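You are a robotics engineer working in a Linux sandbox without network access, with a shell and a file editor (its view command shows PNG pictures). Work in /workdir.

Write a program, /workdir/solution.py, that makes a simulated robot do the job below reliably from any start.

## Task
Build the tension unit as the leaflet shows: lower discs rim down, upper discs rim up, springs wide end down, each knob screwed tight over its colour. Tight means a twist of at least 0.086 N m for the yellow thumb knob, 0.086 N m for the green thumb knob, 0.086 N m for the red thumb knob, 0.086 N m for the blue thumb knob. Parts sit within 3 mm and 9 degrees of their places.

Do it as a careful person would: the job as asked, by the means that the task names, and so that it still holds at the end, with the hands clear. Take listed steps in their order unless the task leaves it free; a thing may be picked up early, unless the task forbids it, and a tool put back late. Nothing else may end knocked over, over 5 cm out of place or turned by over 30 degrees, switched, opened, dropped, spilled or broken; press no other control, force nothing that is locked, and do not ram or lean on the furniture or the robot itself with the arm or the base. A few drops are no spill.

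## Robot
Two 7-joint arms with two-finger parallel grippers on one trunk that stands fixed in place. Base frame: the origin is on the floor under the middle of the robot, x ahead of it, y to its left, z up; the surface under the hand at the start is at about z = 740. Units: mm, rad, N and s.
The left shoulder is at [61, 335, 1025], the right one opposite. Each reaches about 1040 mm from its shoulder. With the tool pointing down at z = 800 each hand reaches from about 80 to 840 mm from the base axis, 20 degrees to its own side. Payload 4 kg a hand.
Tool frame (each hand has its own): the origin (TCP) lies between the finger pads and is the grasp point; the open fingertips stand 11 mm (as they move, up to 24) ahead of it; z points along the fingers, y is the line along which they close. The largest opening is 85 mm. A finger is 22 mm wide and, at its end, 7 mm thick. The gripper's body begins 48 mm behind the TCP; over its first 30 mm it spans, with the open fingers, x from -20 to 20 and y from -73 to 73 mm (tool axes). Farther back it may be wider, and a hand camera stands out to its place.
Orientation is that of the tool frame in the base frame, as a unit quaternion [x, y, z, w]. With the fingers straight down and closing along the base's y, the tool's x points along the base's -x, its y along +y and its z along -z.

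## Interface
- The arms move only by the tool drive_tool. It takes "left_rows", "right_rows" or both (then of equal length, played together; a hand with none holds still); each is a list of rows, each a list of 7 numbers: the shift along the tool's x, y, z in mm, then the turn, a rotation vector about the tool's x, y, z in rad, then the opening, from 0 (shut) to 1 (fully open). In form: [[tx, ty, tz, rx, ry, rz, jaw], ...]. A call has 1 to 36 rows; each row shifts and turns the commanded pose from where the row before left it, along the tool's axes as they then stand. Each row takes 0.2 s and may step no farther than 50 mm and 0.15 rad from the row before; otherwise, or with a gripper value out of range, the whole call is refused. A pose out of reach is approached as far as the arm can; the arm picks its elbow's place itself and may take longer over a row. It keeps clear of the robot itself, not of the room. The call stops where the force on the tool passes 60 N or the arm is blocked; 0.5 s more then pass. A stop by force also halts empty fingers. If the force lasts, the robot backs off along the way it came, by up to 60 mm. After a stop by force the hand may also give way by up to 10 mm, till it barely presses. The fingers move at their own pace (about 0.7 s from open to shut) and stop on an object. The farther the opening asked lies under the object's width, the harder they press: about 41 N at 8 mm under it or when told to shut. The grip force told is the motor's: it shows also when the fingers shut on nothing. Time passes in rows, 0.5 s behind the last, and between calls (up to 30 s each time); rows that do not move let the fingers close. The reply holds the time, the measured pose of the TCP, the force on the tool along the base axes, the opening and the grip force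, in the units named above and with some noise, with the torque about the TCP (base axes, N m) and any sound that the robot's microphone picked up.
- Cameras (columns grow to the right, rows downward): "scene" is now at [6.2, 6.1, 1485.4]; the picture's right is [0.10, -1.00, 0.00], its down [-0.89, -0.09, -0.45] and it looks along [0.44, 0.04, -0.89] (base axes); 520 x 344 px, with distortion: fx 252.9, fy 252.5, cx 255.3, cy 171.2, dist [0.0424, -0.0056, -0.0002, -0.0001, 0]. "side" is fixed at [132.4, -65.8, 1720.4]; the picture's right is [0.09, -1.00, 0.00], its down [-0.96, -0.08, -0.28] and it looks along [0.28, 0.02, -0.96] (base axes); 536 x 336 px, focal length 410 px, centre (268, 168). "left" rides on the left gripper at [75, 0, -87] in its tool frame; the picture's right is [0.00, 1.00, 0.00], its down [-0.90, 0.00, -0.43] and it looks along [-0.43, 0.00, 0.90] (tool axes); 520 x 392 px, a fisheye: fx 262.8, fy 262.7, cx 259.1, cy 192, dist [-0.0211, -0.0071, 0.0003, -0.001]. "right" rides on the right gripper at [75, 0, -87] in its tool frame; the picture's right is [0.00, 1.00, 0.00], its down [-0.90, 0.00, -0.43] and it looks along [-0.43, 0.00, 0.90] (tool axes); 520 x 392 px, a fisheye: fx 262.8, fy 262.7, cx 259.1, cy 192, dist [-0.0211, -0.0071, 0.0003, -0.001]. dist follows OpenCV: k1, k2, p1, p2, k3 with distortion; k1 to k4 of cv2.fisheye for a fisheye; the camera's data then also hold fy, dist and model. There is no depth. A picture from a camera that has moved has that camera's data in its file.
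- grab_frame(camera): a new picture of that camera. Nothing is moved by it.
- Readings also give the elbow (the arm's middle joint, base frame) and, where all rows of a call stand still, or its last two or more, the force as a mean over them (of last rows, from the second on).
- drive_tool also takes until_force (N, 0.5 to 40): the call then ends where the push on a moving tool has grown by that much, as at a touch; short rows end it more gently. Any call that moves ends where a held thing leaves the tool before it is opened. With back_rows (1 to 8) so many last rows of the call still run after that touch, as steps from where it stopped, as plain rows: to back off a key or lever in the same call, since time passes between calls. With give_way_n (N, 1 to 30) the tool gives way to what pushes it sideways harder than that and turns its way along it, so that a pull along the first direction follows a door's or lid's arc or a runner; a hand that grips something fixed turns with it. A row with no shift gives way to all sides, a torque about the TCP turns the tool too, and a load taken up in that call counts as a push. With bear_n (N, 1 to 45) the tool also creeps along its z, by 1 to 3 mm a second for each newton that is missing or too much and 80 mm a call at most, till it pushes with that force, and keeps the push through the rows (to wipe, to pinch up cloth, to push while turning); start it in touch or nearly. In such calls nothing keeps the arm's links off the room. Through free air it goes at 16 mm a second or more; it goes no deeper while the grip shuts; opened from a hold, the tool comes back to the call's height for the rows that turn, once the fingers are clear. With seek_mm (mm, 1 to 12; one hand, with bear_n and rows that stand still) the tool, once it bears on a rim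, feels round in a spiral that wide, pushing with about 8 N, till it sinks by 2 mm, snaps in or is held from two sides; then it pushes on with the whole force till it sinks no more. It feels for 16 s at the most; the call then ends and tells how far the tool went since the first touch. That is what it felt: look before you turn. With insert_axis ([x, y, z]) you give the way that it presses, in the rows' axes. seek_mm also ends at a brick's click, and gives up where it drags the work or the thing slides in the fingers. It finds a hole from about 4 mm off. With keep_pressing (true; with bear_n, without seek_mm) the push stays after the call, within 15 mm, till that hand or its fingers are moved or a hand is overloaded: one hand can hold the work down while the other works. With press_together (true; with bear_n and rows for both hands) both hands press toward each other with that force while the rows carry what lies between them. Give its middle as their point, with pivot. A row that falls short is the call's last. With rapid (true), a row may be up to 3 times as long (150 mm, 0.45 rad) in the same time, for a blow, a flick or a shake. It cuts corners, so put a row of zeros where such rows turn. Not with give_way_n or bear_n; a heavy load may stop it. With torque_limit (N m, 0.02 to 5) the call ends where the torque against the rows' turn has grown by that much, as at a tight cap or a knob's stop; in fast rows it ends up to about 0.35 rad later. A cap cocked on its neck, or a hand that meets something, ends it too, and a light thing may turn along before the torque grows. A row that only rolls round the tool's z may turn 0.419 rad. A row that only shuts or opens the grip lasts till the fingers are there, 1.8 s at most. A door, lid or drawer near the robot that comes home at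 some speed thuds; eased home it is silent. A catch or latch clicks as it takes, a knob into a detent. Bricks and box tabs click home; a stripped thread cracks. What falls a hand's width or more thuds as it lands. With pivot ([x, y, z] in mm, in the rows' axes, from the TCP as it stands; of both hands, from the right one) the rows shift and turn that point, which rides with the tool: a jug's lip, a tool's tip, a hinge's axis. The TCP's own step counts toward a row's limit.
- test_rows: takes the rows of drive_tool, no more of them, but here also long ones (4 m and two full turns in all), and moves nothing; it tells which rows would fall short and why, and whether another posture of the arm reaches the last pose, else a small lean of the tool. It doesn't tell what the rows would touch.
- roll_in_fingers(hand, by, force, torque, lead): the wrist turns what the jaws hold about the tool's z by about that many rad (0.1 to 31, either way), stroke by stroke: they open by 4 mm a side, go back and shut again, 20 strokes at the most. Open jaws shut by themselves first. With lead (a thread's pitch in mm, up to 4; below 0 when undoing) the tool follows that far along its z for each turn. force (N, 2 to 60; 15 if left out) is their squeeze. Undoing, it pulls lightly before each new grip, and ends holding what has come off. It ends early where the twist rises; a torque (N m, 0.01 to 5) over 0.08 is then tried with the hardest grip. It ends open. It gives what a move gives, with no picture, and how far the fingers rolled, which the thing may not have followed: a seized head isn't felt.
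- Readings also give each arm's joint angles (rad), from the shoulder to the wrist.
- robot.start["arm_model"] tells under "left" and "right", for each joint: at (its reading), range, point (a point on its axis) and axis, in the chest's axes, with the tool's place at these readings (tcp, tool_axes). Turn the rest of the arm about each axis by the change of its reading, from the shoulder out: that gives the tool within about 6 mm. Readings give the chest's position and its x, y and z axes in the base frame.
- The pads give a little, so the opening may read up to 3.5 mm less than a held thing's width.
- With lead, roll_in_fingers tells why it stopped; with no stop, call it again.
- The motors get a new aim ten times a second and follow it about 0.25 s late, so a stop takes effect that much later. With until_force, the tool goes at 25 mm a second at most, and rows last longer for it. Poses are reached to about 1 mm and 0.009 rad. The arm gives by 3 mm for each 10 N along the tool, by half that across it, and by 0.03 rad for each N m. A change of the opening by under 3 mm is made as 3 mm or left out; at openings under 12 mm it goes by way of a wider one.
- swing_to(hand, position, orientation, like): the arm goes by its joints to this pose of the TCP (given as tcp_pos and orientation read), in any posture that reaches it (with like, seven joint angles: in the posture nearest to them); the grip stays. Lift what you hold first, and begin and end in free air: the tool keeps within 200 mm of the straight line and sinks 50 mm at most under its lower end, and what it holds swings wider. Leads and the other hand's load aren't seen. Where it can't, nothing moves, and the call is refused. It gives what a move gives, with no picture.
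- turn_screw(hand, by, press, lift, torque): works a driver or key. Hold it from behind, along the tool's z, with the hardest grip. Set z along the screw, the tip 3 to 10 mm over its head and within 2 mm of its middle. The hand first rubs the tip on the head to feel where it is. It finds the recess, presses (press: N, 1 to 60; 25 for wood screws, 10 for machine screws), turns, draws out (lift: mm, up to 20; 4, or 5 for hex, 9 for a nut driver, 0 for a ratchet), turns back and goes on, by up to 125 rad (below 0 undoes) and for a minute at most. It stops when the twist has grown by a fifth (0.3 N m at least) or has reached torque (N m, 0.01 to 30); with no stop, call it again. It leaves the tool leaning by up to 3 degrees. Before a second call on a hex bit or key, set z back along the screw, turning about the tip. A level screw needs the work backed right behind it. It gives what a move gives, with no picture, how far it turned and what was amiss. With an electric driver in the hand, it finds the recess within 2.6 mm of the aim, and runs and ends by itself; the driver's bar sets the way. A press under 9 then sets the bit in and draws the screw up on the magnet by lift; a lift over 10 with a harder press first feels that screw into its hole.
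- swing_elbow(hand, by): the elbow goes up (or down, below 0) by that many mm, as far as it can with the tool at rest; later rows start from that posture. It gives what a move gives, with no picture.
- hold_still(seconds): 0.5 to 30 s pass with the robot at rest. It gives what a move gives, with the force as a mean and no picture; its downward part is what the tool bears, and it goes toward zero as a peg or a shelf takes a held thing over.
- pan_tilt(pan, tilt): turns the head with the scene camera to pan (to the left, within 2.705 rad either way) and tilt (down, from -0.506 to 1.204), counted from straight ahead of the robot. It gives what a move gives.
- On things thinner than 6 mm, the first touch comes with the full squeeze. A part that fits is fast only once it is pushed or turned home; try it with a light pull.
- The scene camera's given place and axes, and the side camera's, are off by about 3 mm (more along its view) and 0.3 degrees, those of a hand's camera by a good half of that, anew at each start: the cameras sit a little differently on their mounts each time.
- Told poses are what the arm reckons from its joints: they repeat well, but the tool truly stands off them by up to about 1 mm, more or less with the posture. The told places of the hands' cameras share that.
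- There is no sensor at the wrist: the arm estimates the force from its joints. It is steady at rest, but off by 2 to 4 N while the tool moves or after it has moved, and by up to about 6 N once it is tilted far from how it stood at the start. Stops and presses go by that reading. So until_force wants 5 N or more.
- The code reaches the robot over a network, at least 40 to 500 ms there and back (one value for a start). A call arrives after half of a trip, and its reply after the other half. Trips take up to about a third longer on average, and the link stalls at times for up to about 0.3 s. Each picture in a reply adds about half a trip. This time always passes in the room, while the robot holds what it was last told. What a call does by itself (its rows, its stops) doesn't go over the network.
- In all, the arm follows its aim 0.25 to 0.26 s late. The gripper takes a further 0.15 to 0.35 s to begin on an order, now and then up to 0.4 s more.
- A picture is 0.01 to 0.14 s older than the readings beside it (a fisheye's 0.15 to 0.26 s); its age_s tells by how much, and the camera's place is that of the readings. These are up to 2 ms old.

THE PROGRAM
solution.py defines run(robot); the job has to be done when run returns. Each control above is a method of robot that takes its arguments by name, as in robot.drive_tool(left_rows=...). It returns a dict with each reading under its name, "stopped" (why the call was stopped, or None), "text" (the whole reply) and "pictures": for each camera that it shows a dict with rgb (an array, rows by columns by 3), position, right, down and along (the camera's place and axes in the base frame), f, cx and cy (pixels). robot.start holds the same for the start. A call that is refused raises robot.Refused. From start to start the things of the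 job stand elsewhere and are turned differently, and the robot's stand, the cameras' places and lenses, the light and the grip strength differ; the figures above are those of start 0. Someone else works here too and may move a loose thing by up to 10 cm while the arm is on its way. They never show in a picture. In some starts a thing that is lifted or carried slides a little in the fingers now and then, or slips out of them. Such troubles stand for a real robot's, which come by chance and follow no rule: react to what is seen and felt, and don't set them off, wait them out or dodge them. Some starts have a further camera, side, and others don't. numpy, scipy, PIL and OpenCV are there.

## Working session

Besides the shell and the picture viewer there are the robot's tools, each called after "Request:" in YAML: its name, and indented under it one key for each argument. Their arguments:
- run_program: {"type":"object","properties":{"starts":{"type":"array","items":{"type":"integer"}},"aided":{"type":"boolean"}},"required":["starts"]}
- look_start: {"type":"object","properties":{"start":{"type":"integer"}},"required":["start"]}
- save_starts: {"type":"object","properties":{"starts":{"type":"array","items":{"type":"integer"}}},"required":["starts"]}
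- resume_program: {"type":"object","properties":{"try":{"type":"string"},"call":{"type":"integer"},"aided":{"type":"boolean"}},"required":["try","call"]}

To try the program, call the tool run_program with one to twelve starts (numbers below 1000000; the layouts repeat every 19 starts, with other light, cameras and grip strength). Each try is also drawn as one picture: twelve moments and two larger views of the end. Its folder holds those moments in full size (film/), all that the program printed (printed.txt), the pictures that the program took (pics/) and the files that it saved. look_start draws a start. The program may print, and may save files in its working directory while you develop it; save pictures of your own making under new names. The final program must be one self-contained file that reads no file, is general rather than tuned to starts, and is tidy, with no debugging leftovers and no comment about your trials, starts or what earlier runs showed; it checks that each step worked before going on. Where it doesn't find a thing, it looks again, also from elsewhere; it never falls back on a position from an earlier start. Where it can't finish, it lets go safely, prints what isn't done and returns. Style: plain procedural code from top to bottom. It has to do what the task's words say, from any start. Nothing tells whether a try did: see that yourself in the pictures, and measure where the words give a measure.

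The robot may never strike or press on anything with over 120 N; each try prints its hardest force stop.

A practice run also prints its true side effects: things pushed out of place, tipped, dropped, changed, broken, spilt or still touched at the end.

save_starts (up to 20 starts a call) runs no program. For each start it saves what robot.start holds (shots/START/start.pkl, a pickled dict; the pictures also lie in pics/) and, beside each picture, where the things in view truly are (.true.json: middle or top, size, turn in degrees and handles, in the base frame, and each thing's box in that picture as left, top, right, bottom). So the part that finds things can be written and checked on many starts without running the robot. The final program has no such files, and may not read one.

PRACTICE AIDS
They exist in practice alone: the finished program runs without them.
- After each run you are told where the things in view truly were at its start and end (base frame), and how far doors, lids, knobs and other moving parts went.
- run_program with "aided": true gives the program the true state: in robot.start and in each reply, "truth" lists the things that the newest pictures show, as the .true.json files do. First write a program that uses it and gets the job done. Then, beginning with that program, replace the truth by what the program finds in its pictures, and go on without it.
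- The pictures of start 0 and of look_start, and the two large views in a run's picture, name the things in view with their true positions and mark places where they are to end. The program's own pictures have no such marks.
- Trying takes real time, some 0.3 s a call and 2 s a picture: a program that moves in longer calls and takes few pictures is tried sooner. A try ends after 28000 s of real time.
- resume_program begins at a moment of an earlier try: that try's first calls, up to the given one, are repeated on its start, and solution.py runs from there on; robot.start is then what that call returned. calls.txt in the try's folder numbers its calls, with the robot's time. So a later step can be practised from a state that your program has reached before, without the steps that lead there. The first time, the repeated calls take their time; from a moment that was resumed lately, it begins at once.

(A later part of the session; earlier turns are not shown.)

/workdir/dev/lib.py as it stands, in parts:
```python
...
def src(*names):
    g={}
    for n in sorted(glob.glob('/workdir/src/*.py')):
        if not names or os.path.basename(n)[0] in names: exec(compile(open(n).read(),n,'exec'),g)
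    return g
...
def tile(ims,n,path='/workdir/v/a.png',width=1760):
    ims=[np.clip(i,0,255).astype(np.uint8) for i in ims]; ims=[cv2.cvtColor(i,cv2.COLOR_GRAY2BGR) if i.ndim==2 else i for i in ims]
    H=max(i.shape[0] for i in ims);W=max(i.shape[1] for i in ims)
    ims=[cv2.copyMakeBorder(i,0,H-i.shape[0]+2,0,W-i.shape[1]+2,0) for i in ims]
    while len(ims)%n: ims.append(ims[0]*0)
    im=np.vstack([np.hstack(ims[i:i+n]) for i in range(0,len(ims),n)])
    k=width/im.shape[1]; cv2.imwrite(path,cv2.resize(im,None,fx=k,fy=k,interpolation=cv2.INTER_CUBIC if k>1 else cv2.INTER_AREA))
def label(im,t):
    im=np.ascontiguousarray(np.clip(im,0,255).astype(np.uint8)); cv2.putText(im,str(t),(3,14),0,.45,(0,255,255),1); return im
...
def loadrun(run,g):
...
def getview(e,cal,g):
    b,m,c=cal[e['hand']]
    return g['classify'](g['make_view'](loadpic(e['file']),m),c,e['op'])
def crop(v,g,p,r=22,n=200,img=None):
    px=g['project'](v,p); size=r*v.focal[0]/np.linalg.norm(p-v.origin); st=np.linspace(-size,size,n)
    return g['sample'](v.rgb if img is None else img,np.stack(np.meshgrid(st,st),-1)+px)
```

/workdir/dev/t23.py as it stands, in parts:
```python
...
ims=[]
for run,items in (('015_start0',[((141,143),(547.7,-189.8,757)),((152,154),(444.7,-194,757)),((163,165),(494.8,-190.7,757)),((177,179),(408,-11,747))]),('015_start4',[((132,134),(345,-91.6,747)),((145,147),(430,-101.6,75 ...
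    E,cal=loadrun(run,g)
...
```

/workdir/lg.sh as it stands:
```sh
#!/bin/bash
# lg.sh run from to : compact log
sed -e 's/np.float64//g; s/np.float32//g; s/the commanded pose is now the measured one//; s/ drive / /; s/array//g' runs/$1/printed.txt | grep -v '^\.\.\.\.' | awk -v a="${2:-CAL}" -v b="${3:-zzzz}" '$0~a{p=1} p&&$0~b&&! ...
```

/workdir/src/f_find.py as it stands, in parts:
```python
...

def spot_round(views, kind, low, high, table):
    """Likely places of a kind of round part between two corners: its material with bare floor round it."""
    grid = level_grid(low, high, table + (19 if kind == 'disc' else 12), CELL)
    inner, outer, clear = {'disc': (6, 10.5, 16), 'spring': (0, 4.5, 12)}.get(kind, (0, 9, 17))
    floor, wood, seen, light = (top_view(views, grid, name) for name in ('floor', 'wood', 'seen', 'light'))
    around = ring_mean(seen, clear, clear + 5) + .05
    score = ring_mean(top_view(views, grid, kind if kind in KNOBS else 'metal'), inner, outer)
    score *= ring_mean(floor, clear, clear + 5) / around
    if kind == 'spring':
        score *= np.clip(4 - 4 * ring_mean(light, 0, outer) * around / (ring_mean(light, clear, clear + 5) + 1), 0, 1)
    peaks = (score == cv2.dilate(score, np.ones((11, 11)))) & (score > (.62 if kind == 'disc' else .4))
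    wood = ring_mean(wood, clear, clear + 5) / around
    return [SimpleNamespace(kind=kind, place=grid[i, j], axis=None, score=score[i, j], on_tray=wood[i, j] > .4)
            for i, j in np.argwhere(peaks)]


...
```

View /workdir/v/a.png

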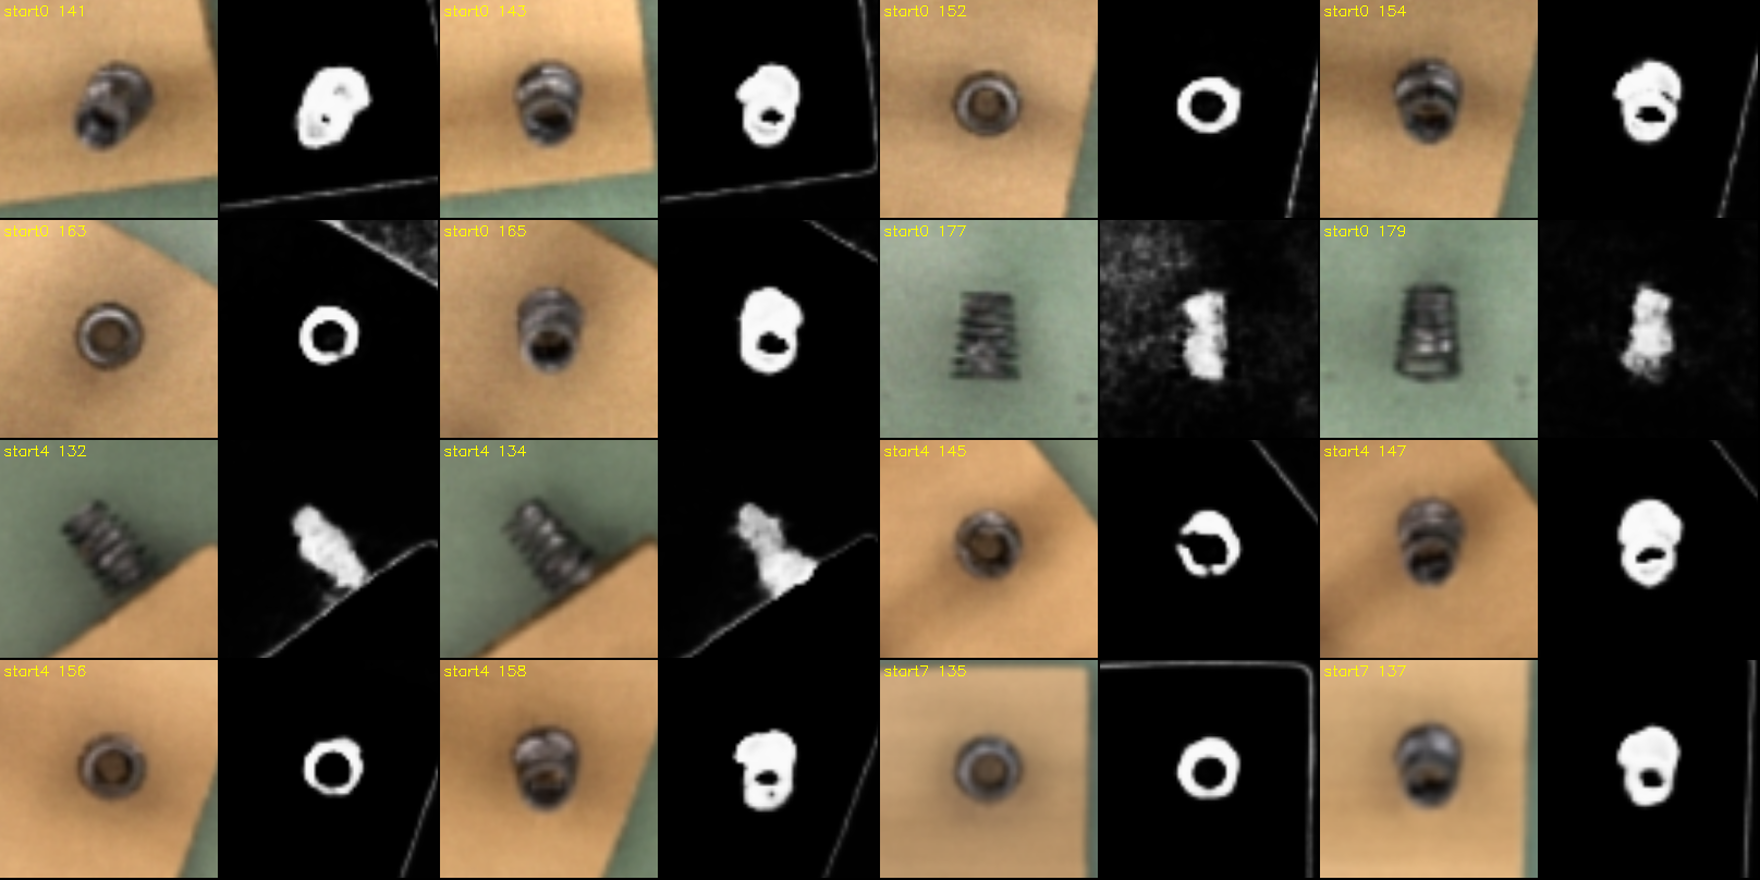

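```bash
cd /workdir && W=150 ./lg.sh 015_start0 "#175" "#204" ; cat > dev/t24.py <<'EOF'
from lib import *
g=src()
ims=[]
E,cal=loadrun('015_start0',g)
for c in (188,190,192,194,196,198):
    e=[e for e in E if e['call']==c][0]; v=getview(e,cal,g)
    im=v.rgb[...,::-1].copy()
    for p in g['spot_round']([v],'spring',(250,-300),(700,300),740):
        q=g['project'](v,p.place).astype(int); cv2.circle(im,tuple(int(a) for a in q),12,(0,0,255),1); cv2.putText(im,'%.2f'%p.score,(int(q[0])+12,int(q[1])),0,.45,(0,0,255),1)
    ims.append(label(im,c))
tile(ims,3)
EOF
cd dev && python t24.py
```

```text
   #175 t=339.3 r n=1  [393.6, -20.6, 767.1] yaw 0.628 z(0.455 0.332) op 23.2 g 0.0 F [0.5, -0.9, 0.7] Tz 0.24 q7 2.69 
   hands [(14.4, 'left', True), (10.1, 'right', True)]
   #176 t=343.2 r n=13  [460.0, 27.6, 854.3] yaw 0.628 z(0.002 0.001) op 27.2 g 0.0 F [-1.8, -3.0, 0.1] Tz 0.09 q7 2.864 
   #177 pic right t=None
   near (([4.  , 2.  , 2.65]), 0.62)
   #178 t=344.8 r n=3  [407.5, -10.3, 854.1] yaw 0.628 z(0.003 0.003) op 27.2 g 0.0 F [-0.6, -1.5, -0.1] Tz 0.05 q7 2.82 
   #179 pic right t=None
   near (([0.  , 0.  , 2.65]), 0.65)
   fit spring [408.05 -11.28 747.43] [-0.72 -0.37 -0.59] misfit 0.154 moved [ 0.36 -0.66 -4.57]
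   plan namespace(cost=(156.25263028506316), pose=([399.51, -15.67, 767.02,   0.48,   0.53,   0.27]), pitch=(-1.6023632935087615), offset=([ 3.14, -0.
   #180 t=348.5 r n=10  [399.8, -15.2, 798.4] yaw 0.473 z(0.500 0.254) op 27.2 g 0.1 F [1.3, -1.2, 1.4] Tz 0.09 q7 2.203 
   #181 t=350.6 r n=7 {'until_force': 12} [399.6, -15.5, 766.1] yaw 0.472 z(0.498 0.254) op 27.2 g 0.1 F [0.7, -1.9, 2.4] Tz 0.15 q7 2.194 
   #182 t=351.8 r n=1  [399.1, -15.7, 767.0] yaw 0.477 z(0.504 0.256) op 12.0 g 40.9 F [-0.3, -0.9, 2.4] Tz -0.01 q7 2.201 
   #183 t=357.6 r n=25  [389.0, 19.8, 795.7] yaw -1.206 z(-0.317 0.833) op 12.0 g 40.8 F [-2.3, -1.2, -0.1] Tz -0.05 q7 1.477 
   #184 t=360.2 r n=7 {'until_force': 8} [389.3, 19.9, 763.8] yaw -1.209 z(-0.309 0.829) op 12.0 g 40.6 F [-0.9, -1.6, 2.5] Tz 0.11 q7 1.506 ['stopped
   #185 t=361.1 r n=1 {'until_force': 8} [389.0, 20.0, 764.1] yaw -1.208 z(-0.314 0.829) op 12.0 g 40.4 F [-0.3, -1.1, 8.5] Tz 0.06 q7 1.504 
   #186 t=362.8 r n=1  [388.8, 19.9, 763.9] yaw -1.206 z(-0.315 0.828) op 22.8 g 0.1 F [-1.9, -0.4, 1.2] Tz -0.02 q7 1.504 
   hands [(13.3, 'left', True), (10.4, 'right', True)]
   #187 t=369.1 r n=25  [430.0, 82.0, 853.2] yaw 0.741 z(-0.014 0.014) op 26.8 g 0.0 F [-0.5, -2.6, 0.8] Tz 0.05 q7 2.393 
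   #188 pic right t=None
   near (([-80. ,  -6. ,   0.5]), 0.5)
   hands [(106.4, 'left', True), (106.3, 'right', True)]
   #189 t=373.4 r n=14  [355.3, -0.2, 854.3] yaw -0.554 z(0.112 -0.067) op 26.8 g 0.0 F [0.8, -2.8, 0.6] Tz 0.05 q7 0.937 
   #190 pic right t=None
   near (([72., 10.,  0.]), 0.76)
   hands [(13.2, 'left', True), (10.4, 'right', True)]
   #191 t=377.8 r n=14  [421.3, 87.5, 853.4] yaw 0.760 z(-0.008 0.003) op 26.8 g 0.0 F [-0.2, -2.3, 0.2] Tz 0.09 q7 2.384 
   #192 pic right t=None
   near (([-72., -16.,   0.]), 0.53)
   hands [(103.1, 'left', True), (99.5, 'right', True)]
   #193 t=384.5 r n=26  [274.2, -35.3, 855.2] yaw -1.999 z(0.079 0.186) op 26.8 g 0.1 F [-1.5, -1.2, 0.8] Tz 0.03 q7 -0.25 
   #194 pic right t=None
   near (([ -6., -72.,   0.]), 0.4)
   hands [(141.5, 'left', True), (135.8, 'right', True)]
   #195 t=387.6 r n=8  [304.0, -110.0, 853.6] yaw -1.443 z(0.001 0.004) op 26.8 g 0.1 F [-0.9, -2.4, 1.1] Tz 0.02 q7 0.367 
   #196 pic right t=None
   near (([   0., -114.,    0.]), 0.53)
   hands [(13.2, 'left', True), (10.4, 'right', True)]
   #197 t=393.3 r n=21  [423.1, 85.3, 853.7] yaw 0.756 z(-0.004 -0.001) op 26.8 g 0.1 F [1.6, -4.3, 0.0] Tz 0.01 q7 2.374 
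   #198 pic right t=None
   near (([-74., -14.,   0.]), 0.53)
   hands [(103.1, 'left', True), (99.5, 'right', True)]
   #199 t=400.1 r n=26  [273.6, -34.7, 855.6] yaw -2.001 z(0.087 0.179) op 26.8 g 0.2 F [-0.9, -0.4, 1.2] Tz 0.04 q7 -0.312 
   #200 pic right t=None
   near (([74., 14.,  0.]), 0.68)
   hands [(13.2, 'left', True), (10.4, 'right', True)]
   #201 t=406.8 r n=26  [423.2, 85.6, 853.8] yaw 0.749 z(-0.003 0.001) op 26.8 g 0.0 F [0.8, -2.3, 0.6] Tz 0.05 q7 2.363 
   #202 pic right t=None
   near (([-74., -12.,   0.]), 0.5)
   hands [(100.6, 'left', True), (99.4, 'right', True)]
   #203 t=413.4 r n=25  [274.3, -31.0, 854.7] yaw -1.993 z(0.034 0.072) op 26.8 g 0.0 F [-1.6, -2.1, 1.4] Tz 0.06 q7 -0.298 
```

View /workdir/v/a.png

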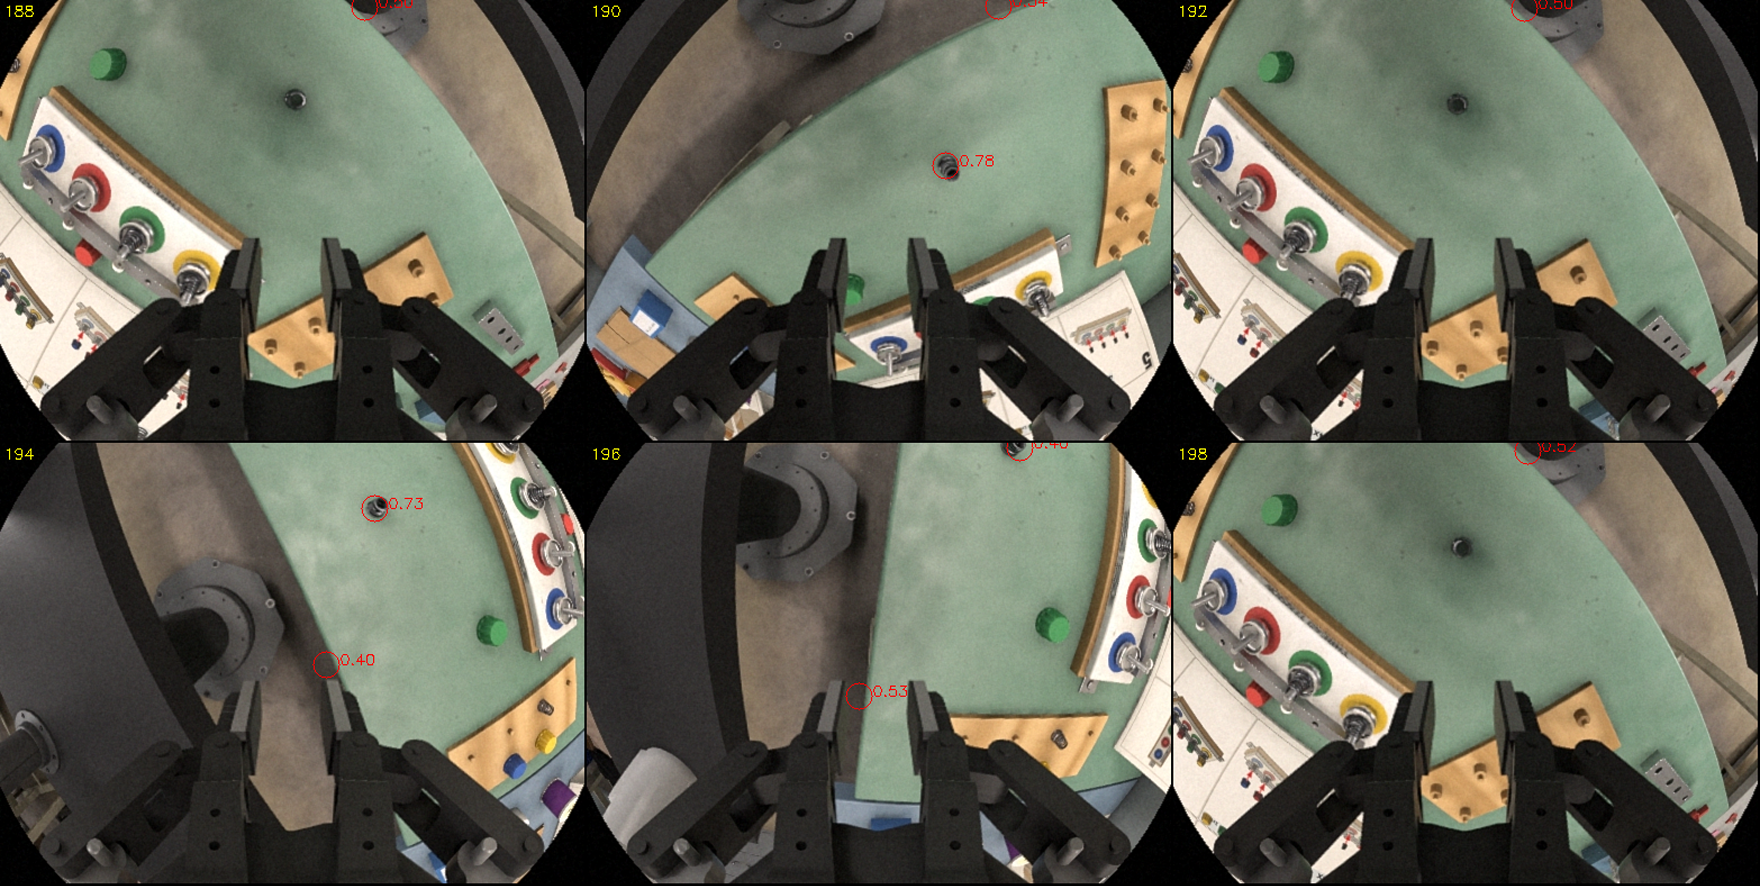

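```bash
cd /workdir && cat > dev/t25.py <<'EOF'
from lib import *
g=src()
ims=[]
def disk(r): return np.uint8(g['ring_kernel'](0,r,1)>0)
for run,items in (('015_start0',[((141,143),(547.7,-189.8,757)),((163,165),(494.8,-190.7,757)),((177,179),(408,-11,747)),((188,190),(379,43,749)),((192,194),(379,43,749))]),('015_start4',[((132,134),(345,-91.6,747)),((145,147),(430,-101.6,757)),((156,158),(481.8,-105.7,757)),((203,205),(479,-156,757))]),('015_start7',[((135,137),(464.5,-130.3,757))])):
    E,cal=loadrun(run,g)
    for calls,p in items:
        for c in calls:
            e=[e for e in E if e['call']==c][0]; v=getview(e,cal,g); p=np.array(p,float)
            light=v.maps['light']
            bg=cv2.morphologyEx(cv2.GaussianBlur(light,(0,0),1),cv2.MORPH_CLOSE,disk(14))
            d=1-light/(bg+1)
            dark=cv2.morphologyEx(np.clip((d-.15)/.2,0,1),cv2.MORPH_CLOSE,disk(3))
            if c in(203,205): dark=v.maps['yellow']
            ims+=[label(crop(v,g,p)[...,::-1],f'{run[4:]} {c}'),crop(v,g,p,img=np.clip(d,0,1))*255,crop(v,g,p,img=dark)*255]
tile(ims,12)
EOF
cd dev && python t25.py
```

```text
(no output)
```

View /workdir/v/a.png

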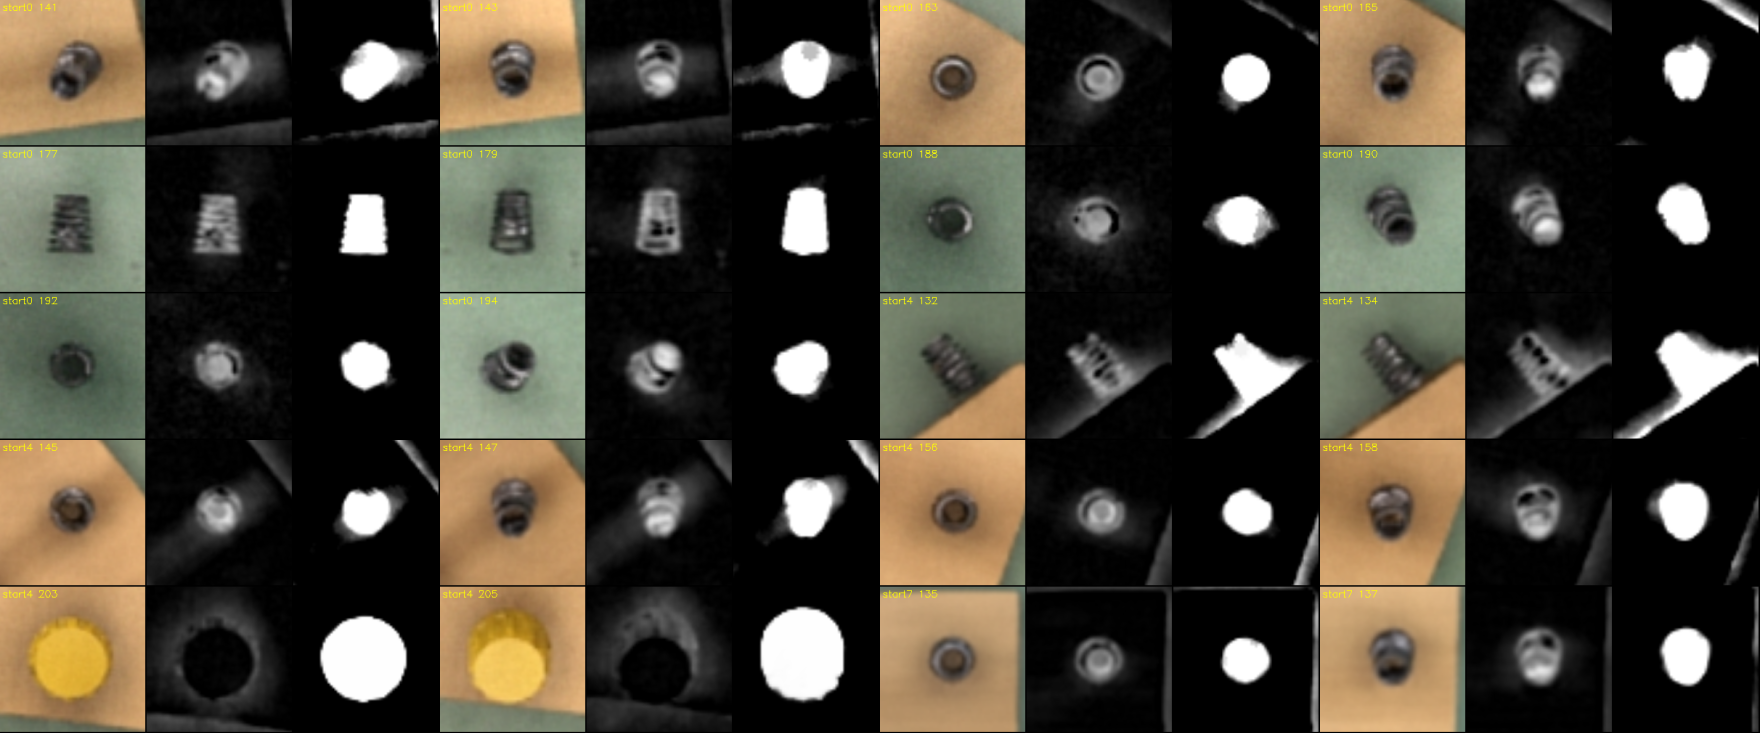

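```bash
cd /workdir && cat > dev/t26.py <<'EOF'
from lib import *
g=src()
ims=[]
def disk(r): return np.uint8(g['ring_kernel'](0,r,1)>0)
def coil(light):
    logs=np.log(light+4)
    dark=np.clip((cv2.morphologyEx(logs,cv2.MORPH_CLOSE,disk(14))-logs-.18)/.2,0,1)
    sharp=np.clip((cv2.morphologyEx(logs,cv2.MORPH_GRADIENT,disk(1))-.12)/.1,0,1)
    m=cv2.morphologyEx(np.minimum(dark,sharp),cv2.MORPH_CLOSE,disk(6))
    return cv2.morphologyEx(m,cv2.MORPH_OPEN,disk(3)),np.minimum(dark,sharp)
for run,items in (('015_start0',[((141,143),(547.7,-189.8,757)),((163,165),(494.8,-190.7,757)),((177,179),(408,-11,747)),((188,190),(379,43,749)),((192,194),(379,43,749))]),('015_start4',[((132,134),(345,-91.6,747)),((145,147),(430,-101.6,757)),((156,158),(481.8,-105.7,757)),((160,162),(533,-109,757))]),('015_start7',[((135,137),(464.5,-130.3,757))])):
    E,cal=loadrun(run,g)
    for calls,p in items:
        for c in calls:
            e=[e for e in E if e['call']==c][0]; v=getview(e,cal,g); p=np.array(p,float)
            a,b=coil(v.maps['light'])
            ims+=[label(crop(v,g,p)[...,::-1],f'{run[4:]} {c}'),crop(v,g,p,img=b)*255,crop(v,g,p,img=a)*255]
tile(ims,12)
E,cal=loadrun('015_start4',g)
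vs=[getview(e,cal,g) for e in E if e['call'] in (203,205)]
ls=g['least_squares']
def spy(f,x0,args=(),**k):
    r=ls(f,x0,args=args,**k); print(r.x,args[0]@g['swing'](r.x[3:5])@g['UP'],round(r.cost,1),r.nfev); return r
g['least_squares']=spy
print(g['fit_outline'](vs,'yellow',np.array([479.65,-157.1,752]),740))
EOF
cd dev && python t26.py
```

```text
[ 478.17 -156.89  753.69    0.01   -0.      0.49] [-0.01  0.    1.  ] 6.7 9
[ 478.25 -155.17  750.91    0.     -0.07    0.09] [ 0.    0.07 -1.  ] 6.4 12
[ 477.08 -156.1   753.16   -0.29   -0.05    0.17] [-0.96  0.05  0.29] 25.6 12
[ 478.04 -156.49  753.9     0.11    0.29   -0.06] [-0.44 -0.85 -0.3 ] 30.1 12
[ 478.59 -156.55  753.55   -0.12    0.28   -0.09] [ 0.44 -0.85 -0.3 ] 23.9 11
[ 478.44 -156.37  752.06   -0.28    0.04    0.3 ] [ 0.96 -0.04 -0.27] 30.1 9
[ 478.67 -155.21  752.58    0.24    0.2    -0.06] [0.38 0.88 0.29] 23.4 10
[ 477.8  -155.26  752.41   -0.16    0.22   -0.01] [-0.46  0.85  0.26] 24.4 11
(array([ 478.25, -155.17,  750.91]), array([ 0.  ,  0.07, -1.  ]), np.float64(0.01475862693603165))
```

View /workdir/v/a.png

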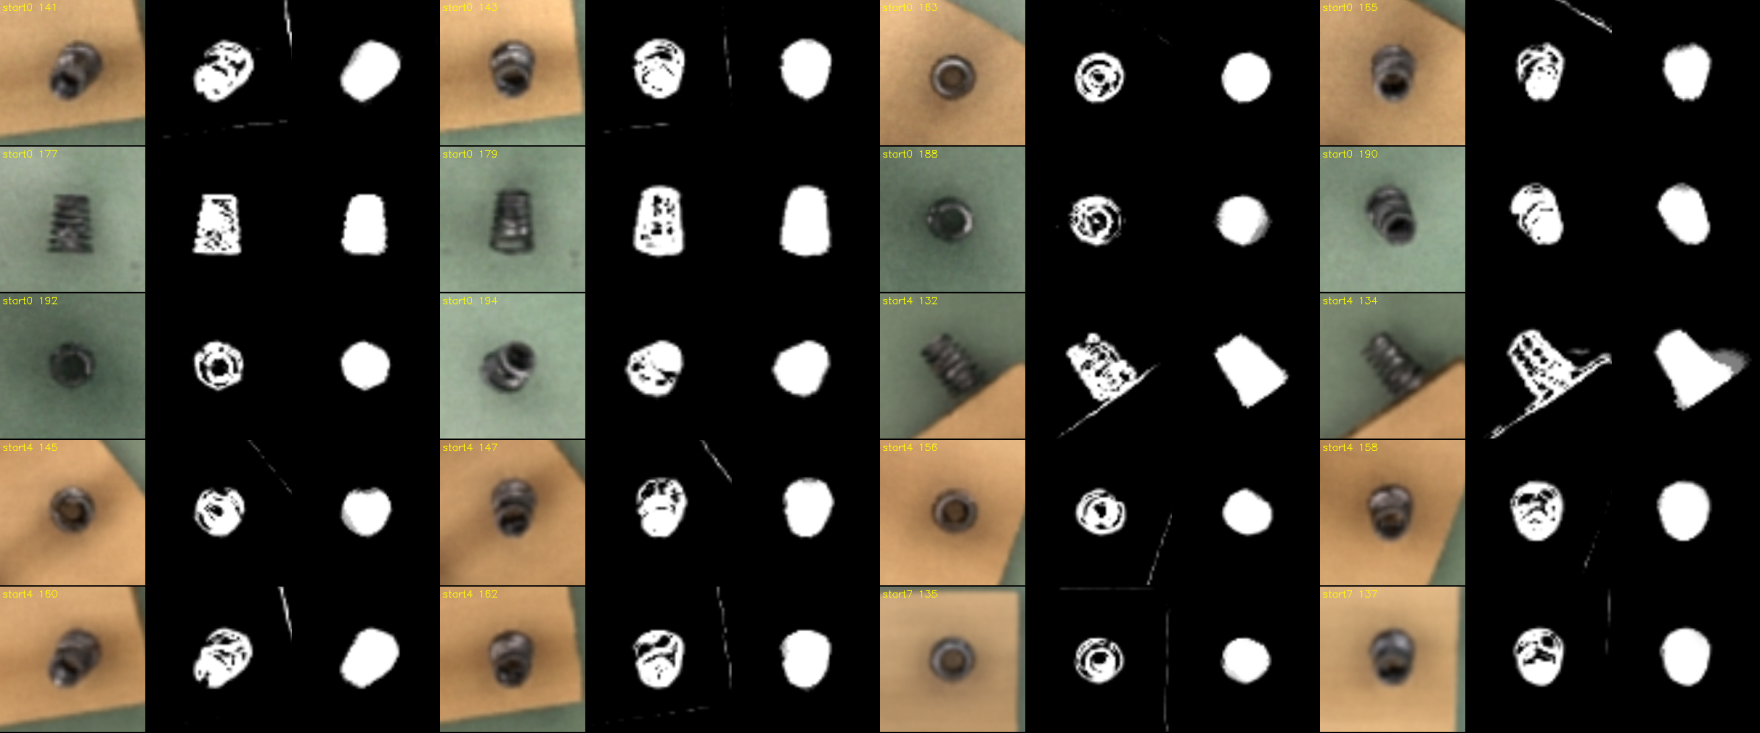

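```bash
cd /workdir && cat > dev/t27.py <<'EOF'
from lib import *
ims=[]
for s in (4,0,7,8,3,12):
    f=glob.glob(f'/workdir/shots/{s}/pics/*scene.png')[0]; ims.append(label(cv2.imread(f),s))
tile(ims,2)
EOF
cd dev && python t27.py
```

```text
(no output)
```

View /workdir/v/a.png

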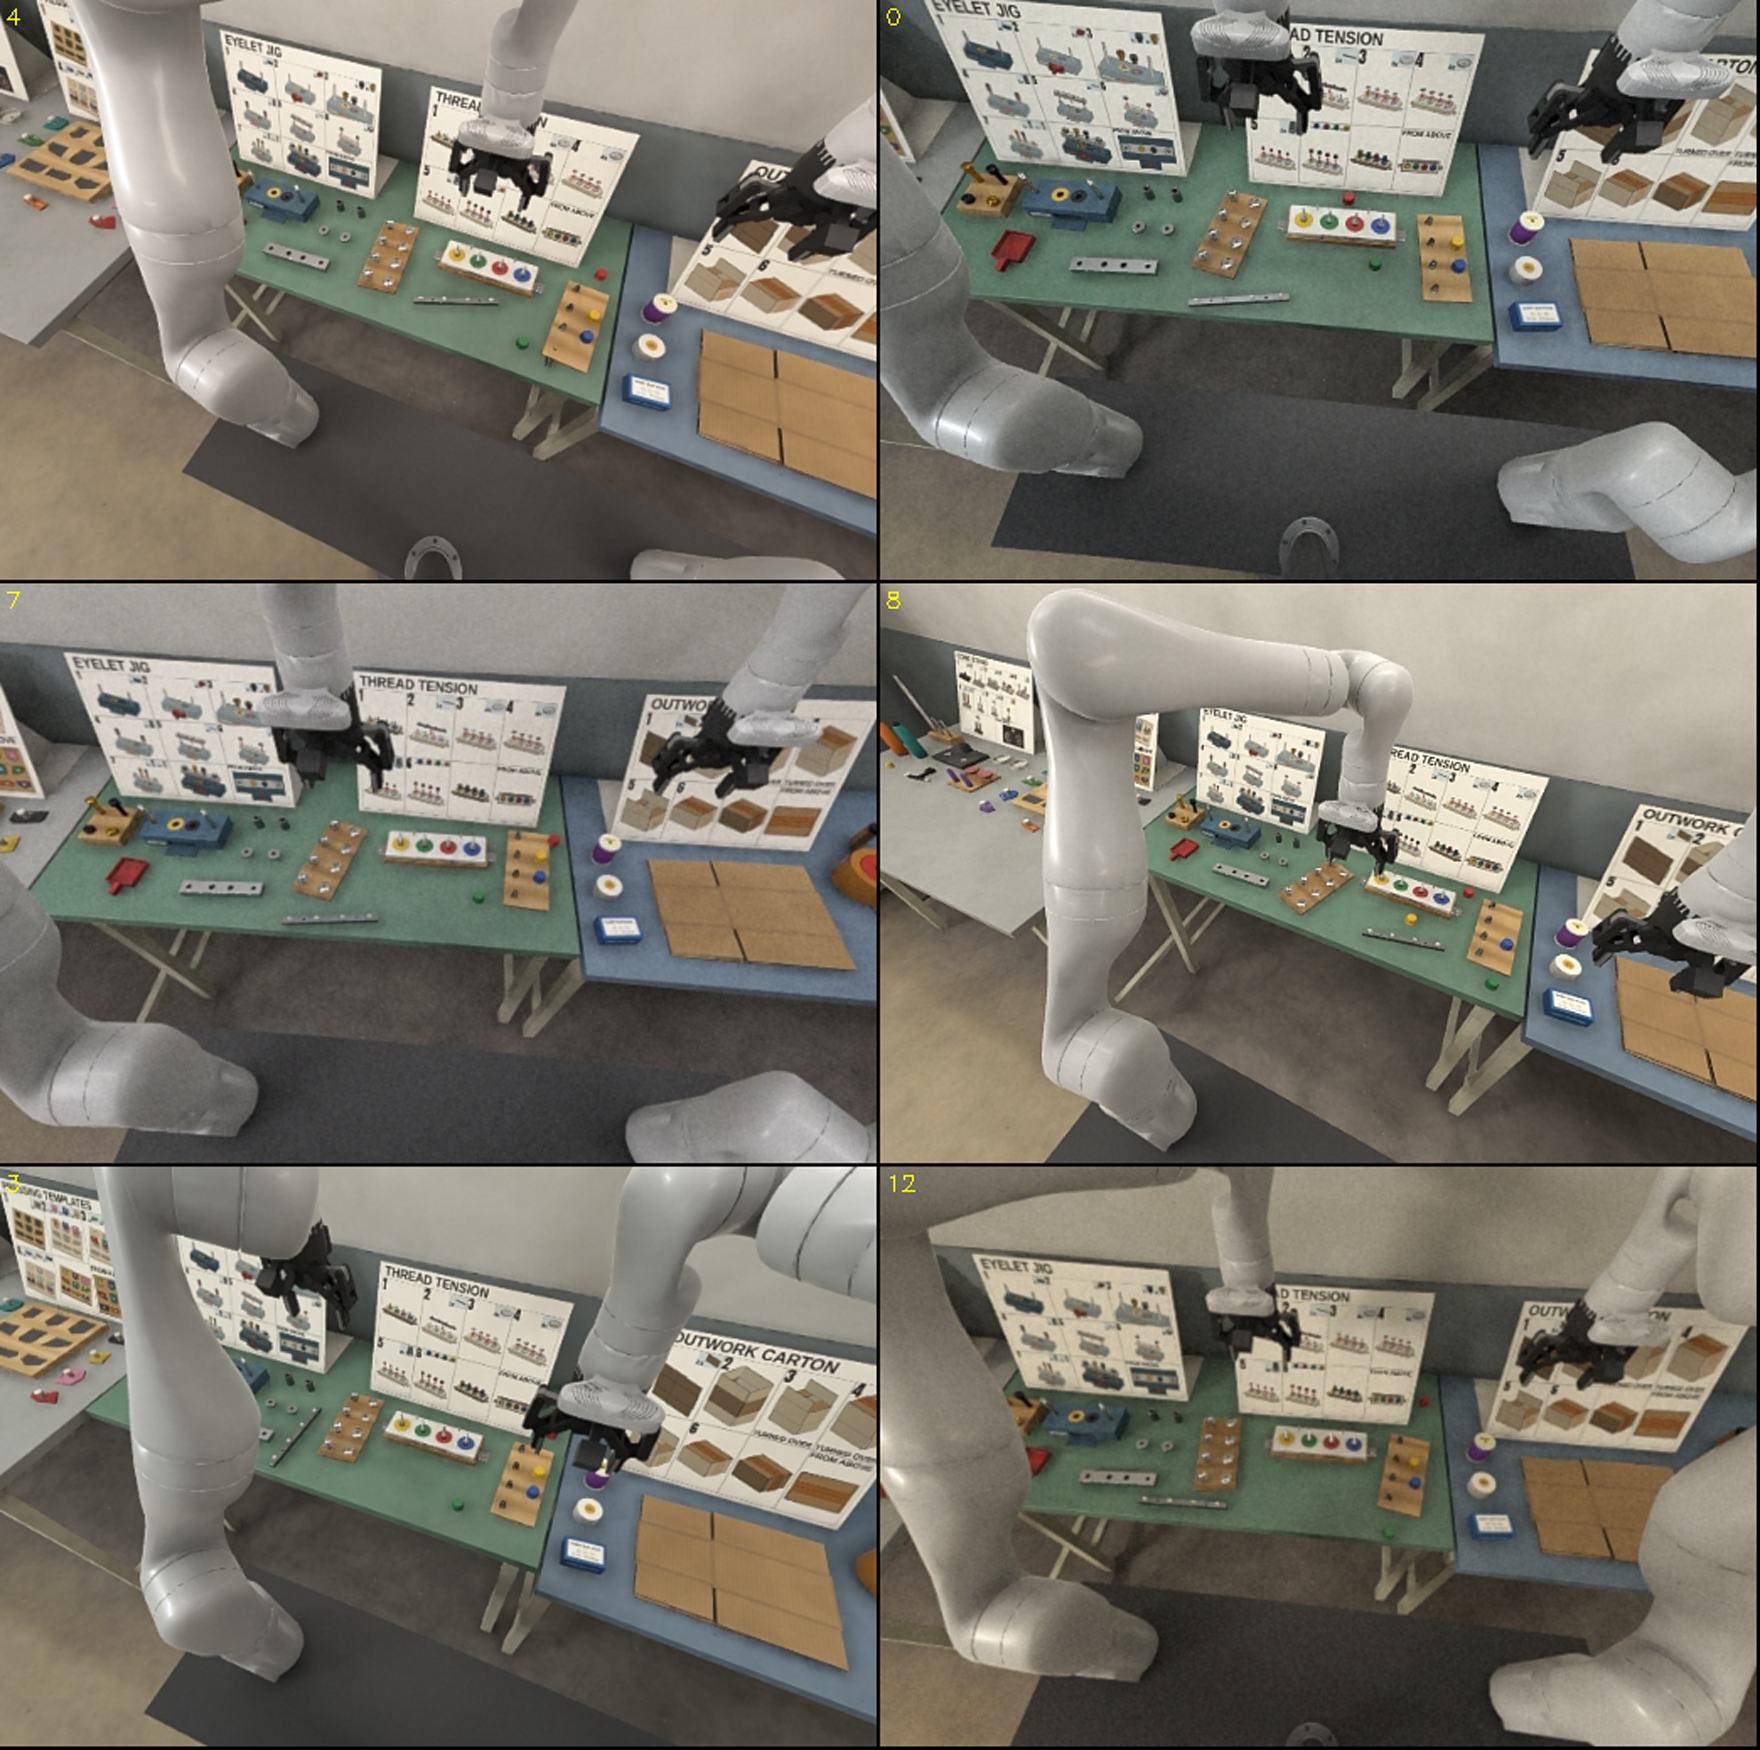

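```bash
cd /workdir && nproc; cat runs/*/printed.txt | grep -o "\['[a-zA-Z][^]]*\]" | sed 's/[0-9.]\+/N/g' | sort | uniq -c | sort -rn | cut -c1-400 | head -30
```

```text
2
     23 ['stopped in row N (right hand): the torque grew by the amount asked; the commanded pose is now the measured one']
     18 ['stopped in row N (right hand): the force on the tool changed by as much as was asked; the commanded pose now l']
     15 ['stopped in row N (left hand): the force on the tool changed by as much as was asked; the commanded pose now li']
     11 ['the left tool went since the first touch: [-N, N, -N]
      7 ['the left tool went since the first touch: [N, -N, -N]
      6 ['the left tool went since the first touch: [-N, -N, -N]
      6 ['fingers rolled: N', 'strokes: N']
      5 ['stopped in row N (right hand): the torque grew by the amount asked; the commanded pose is now the measured on']
      3 ['the left tool went since the first touch: [N, N, -N]
      2 ['the right tool went since the first touch: [N, N, -N]
      2 ['the right tool went since the first touch: [N, -N, -N]
      2 ['the right tool went since the first touch: [-N, N, -N]
      2 ['fingers rolled: N', 'strokes: N', 'stopped: the twist at the wrist rose to the torque asked for']
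      1 ['the right tool went since the first touch: [N, N, N]
      1 ['the right tool went since the first touch: [-N, -N, N]
```

```bash
cd /workdir && cat runs/*/printed.txt | grep -o "commanded pose[^]]*" | sed 's/[0-9.]\+/N/g' | sort | uniq -c | sort -rn | cut -c1-300 | head; grep -h -i "short\|reach" runs/*/printed.txt | cut -c1-400 | head -20; grep -h "first touch" runs/015*/printed.txt | cut -c1-500 | head -3; sed -n 1,200p dev/core.py | grep -n -i "stop\|adopt" 
```

```text
     47 commanded pose is now the measured one'
     19 commanded pose now lies on the row's line, as far along as the tool got ["stopped in row N (left hand): the force on the tool changed by as much as was asked; the commanded pose now lies on the row's line, as far along as the tool got"
     18 commanded pose now l'
     15 commanded pose now lies on the row's line, as far along as the tool got ["stopped in row N (right hand): the force on the tool changed by as much as was asked; the commanded pose now lies on the row's line, as far along as the tool got"
     15 commanded pose now li'
      6 commanded pose is now the measured one ['the left tool went since the first touch: [-N, N, -N
      6 commanded pose is now the measured one ['the left tool went since the first touch: [-N, -N, -N
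      6 commanded pose is now th'
      5 commanded pose is now the measured on'
      4 commanded pose is now the measured one ['the left tool went since the first touch: [N, -N, -N
   #81 test_rows right hand would fall short: row 1, 2 (row 1: joint 6, 7 at its end (1 is at the shoulder); short by 0.0 mm and 0.716 rad; no clear posture reaches the last pose from here)
{'stopped': None, 'text': 'right hand would fall short: row 1, 2 (row 1: joint 6, 7 at its end (1 is at the shoulder); short by 0.0 mm and 0.716 rad; no clear posture reaches the last pose from here)', 'right hand would fall short': 'row 1, 2 (row 1: joint 6, 7 at its end (1 is at the shoulder); short by 0.0 mm and 0.716 rad; no clear posture reaches the last pose from here)', 'truth': [{'name': '
   #81 test_rows right hand would fall short: row 1, 2 (row 1: joint 7 at its end (1 is at the shoulder); short by 0.0 mm and 0.593 rad; no clear posture reaches the last pose from here)
{'stopped': None, 'text': 'right hand would fall short: row 1, 2 (row 1: joint 7 at its end (1 is at the shoulder); short by 0.0 mm and 0.593 rad; no clear posture reaches the last pose from here)', 'right hand would fall short': 'row 1, 2 (row 1: joint 7 at its end (1 is at the shoulder); short by 0.0 mm and 0.593 rad; no clear posture reaches the last pose from here)', 'truth': [{'name': 'eyelet
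   #81 test_rows right hand would fall short: row 1, 2 (row 1: joint 6, 7 at its end (1 is at the shoulder); short by 0.0 mm and 0.593 rad; no clear posture reaches the last pose from here)
{'stopped': None, 'text': 'right hand would fall short: row 1, 2 (row 1: joint 6, 7 at its end (1 is at the shoulder); short by 0.0 mm and 0.593 rad; no clear posture reaches the last pose from here)', 'right hand would fall short': 'row 1, 2 (row 1: joint 6, 7 at its end (1 is at the shoulder); short by 0.0 mm and 0.593 rad; no clear posture reaches the last pose from here)', 'truth': [{'name': '
   #85 test_rows right hand would fall short: row 1, 2 (row 1: joint 7 at its end (1 is at the shoulder); short by 1.0 mm and 1.885 rad; another posture of the arm reaches the last pose)
{'stopped': None, 'text': 'right hand would fall short: row 1, 2 (row 1: joint 7 at its end (1 is at the shoulder); short by 1.0 mm and 1.885 rad; another posture of the arm reaches the last pose)', 'right hand would fall short': 'row 1, 2 (row 1: joint 7 at its end (1 is at the shoulder); short by 1.0 mm and 1.885 rad; another posture of the arm reaches the last pose)', 'truth': [{'name': 'eyelet
   #63 t=122.2 drive l n=2 {'bear_n': 8, 'seek_mm': 5, 'insert_axis': [np.float64(-3.3990142858570823e-05), np.float64(0.001999420168151237), np.float64(0.9999980005798319)]} [515.8, 16.8, 792.5] yaw 0.028 z(0.006 -0.008) op 23.6 g 40.3 F [1.9, 1.9, 1.2] Tz 0.19 q7 2.103 ['the left tool went since the first touch: [-2.8, 1.9, -28.5]', 'stopped in row 2 (left hand): it sank and bears again, or is held from two sides; the commanded pose is now th']
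   #88 t=170.9 drive l n=2 {'bear_n': 8, 'seek_mm': 5, 'insert_axis': [np.float64(0.0018904649424667176), np.float64(-0.0021022929381342356), np.float64(0.9999960032453649)]} [515.4, -87.6, 793.7] yaw -0.106 z(0.008 -0.004) op 23.6 g 40.5 F [2.9, 1.3, -0.4] Tz 0.11 q7 2.152 ['the left tool went since the first touch: [-2.4, 1.8, -28.4]', 'stopped in row 2 (left hand): it sank and bears again, or is held from two sides; the commanded pose is now th']
   #136 t=261.5 drive l n=2 {'bear_n': 8, 'seek_mm': 5, 'insert_axis': [np.float64(0.004097091065343605), np.float64(0.001788730001698795), np.float64(0.9999900070949626)]} [516.0, -87.7, 798.9] yaw -0.104 z(0.004 -0.002) op 23.6 g 40.7 F [0.7, 0.0, 0.9] Tz 0.09 q7 2.14 ['the left tool went since the first touch: [-2.6, 0.9, -27.2]', 'stopped in row 2 (left hand): it sank and bears again, or is held from two sides; the commanded pose is now th']
155:def adopt_measured(job, hand):
156:    """Takes the measured pose as the commanded one, as the robot does after a stop."""
165:    """Plays rows of six numbers with the present jaw; returns why they stopped, if they did."""
170:        if job.reading['stopped']:
172:    return job.reading['stopped']
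190:    stopped = drive(job, hand, rows[:-1] + [[0] * 6] * rest, **options)
193:    if stopped or np.linalg.norm(place - arm.place) > 4 or np.linalg.norm(turn) > .03:
194:        adopt_measured(job, hand)
```

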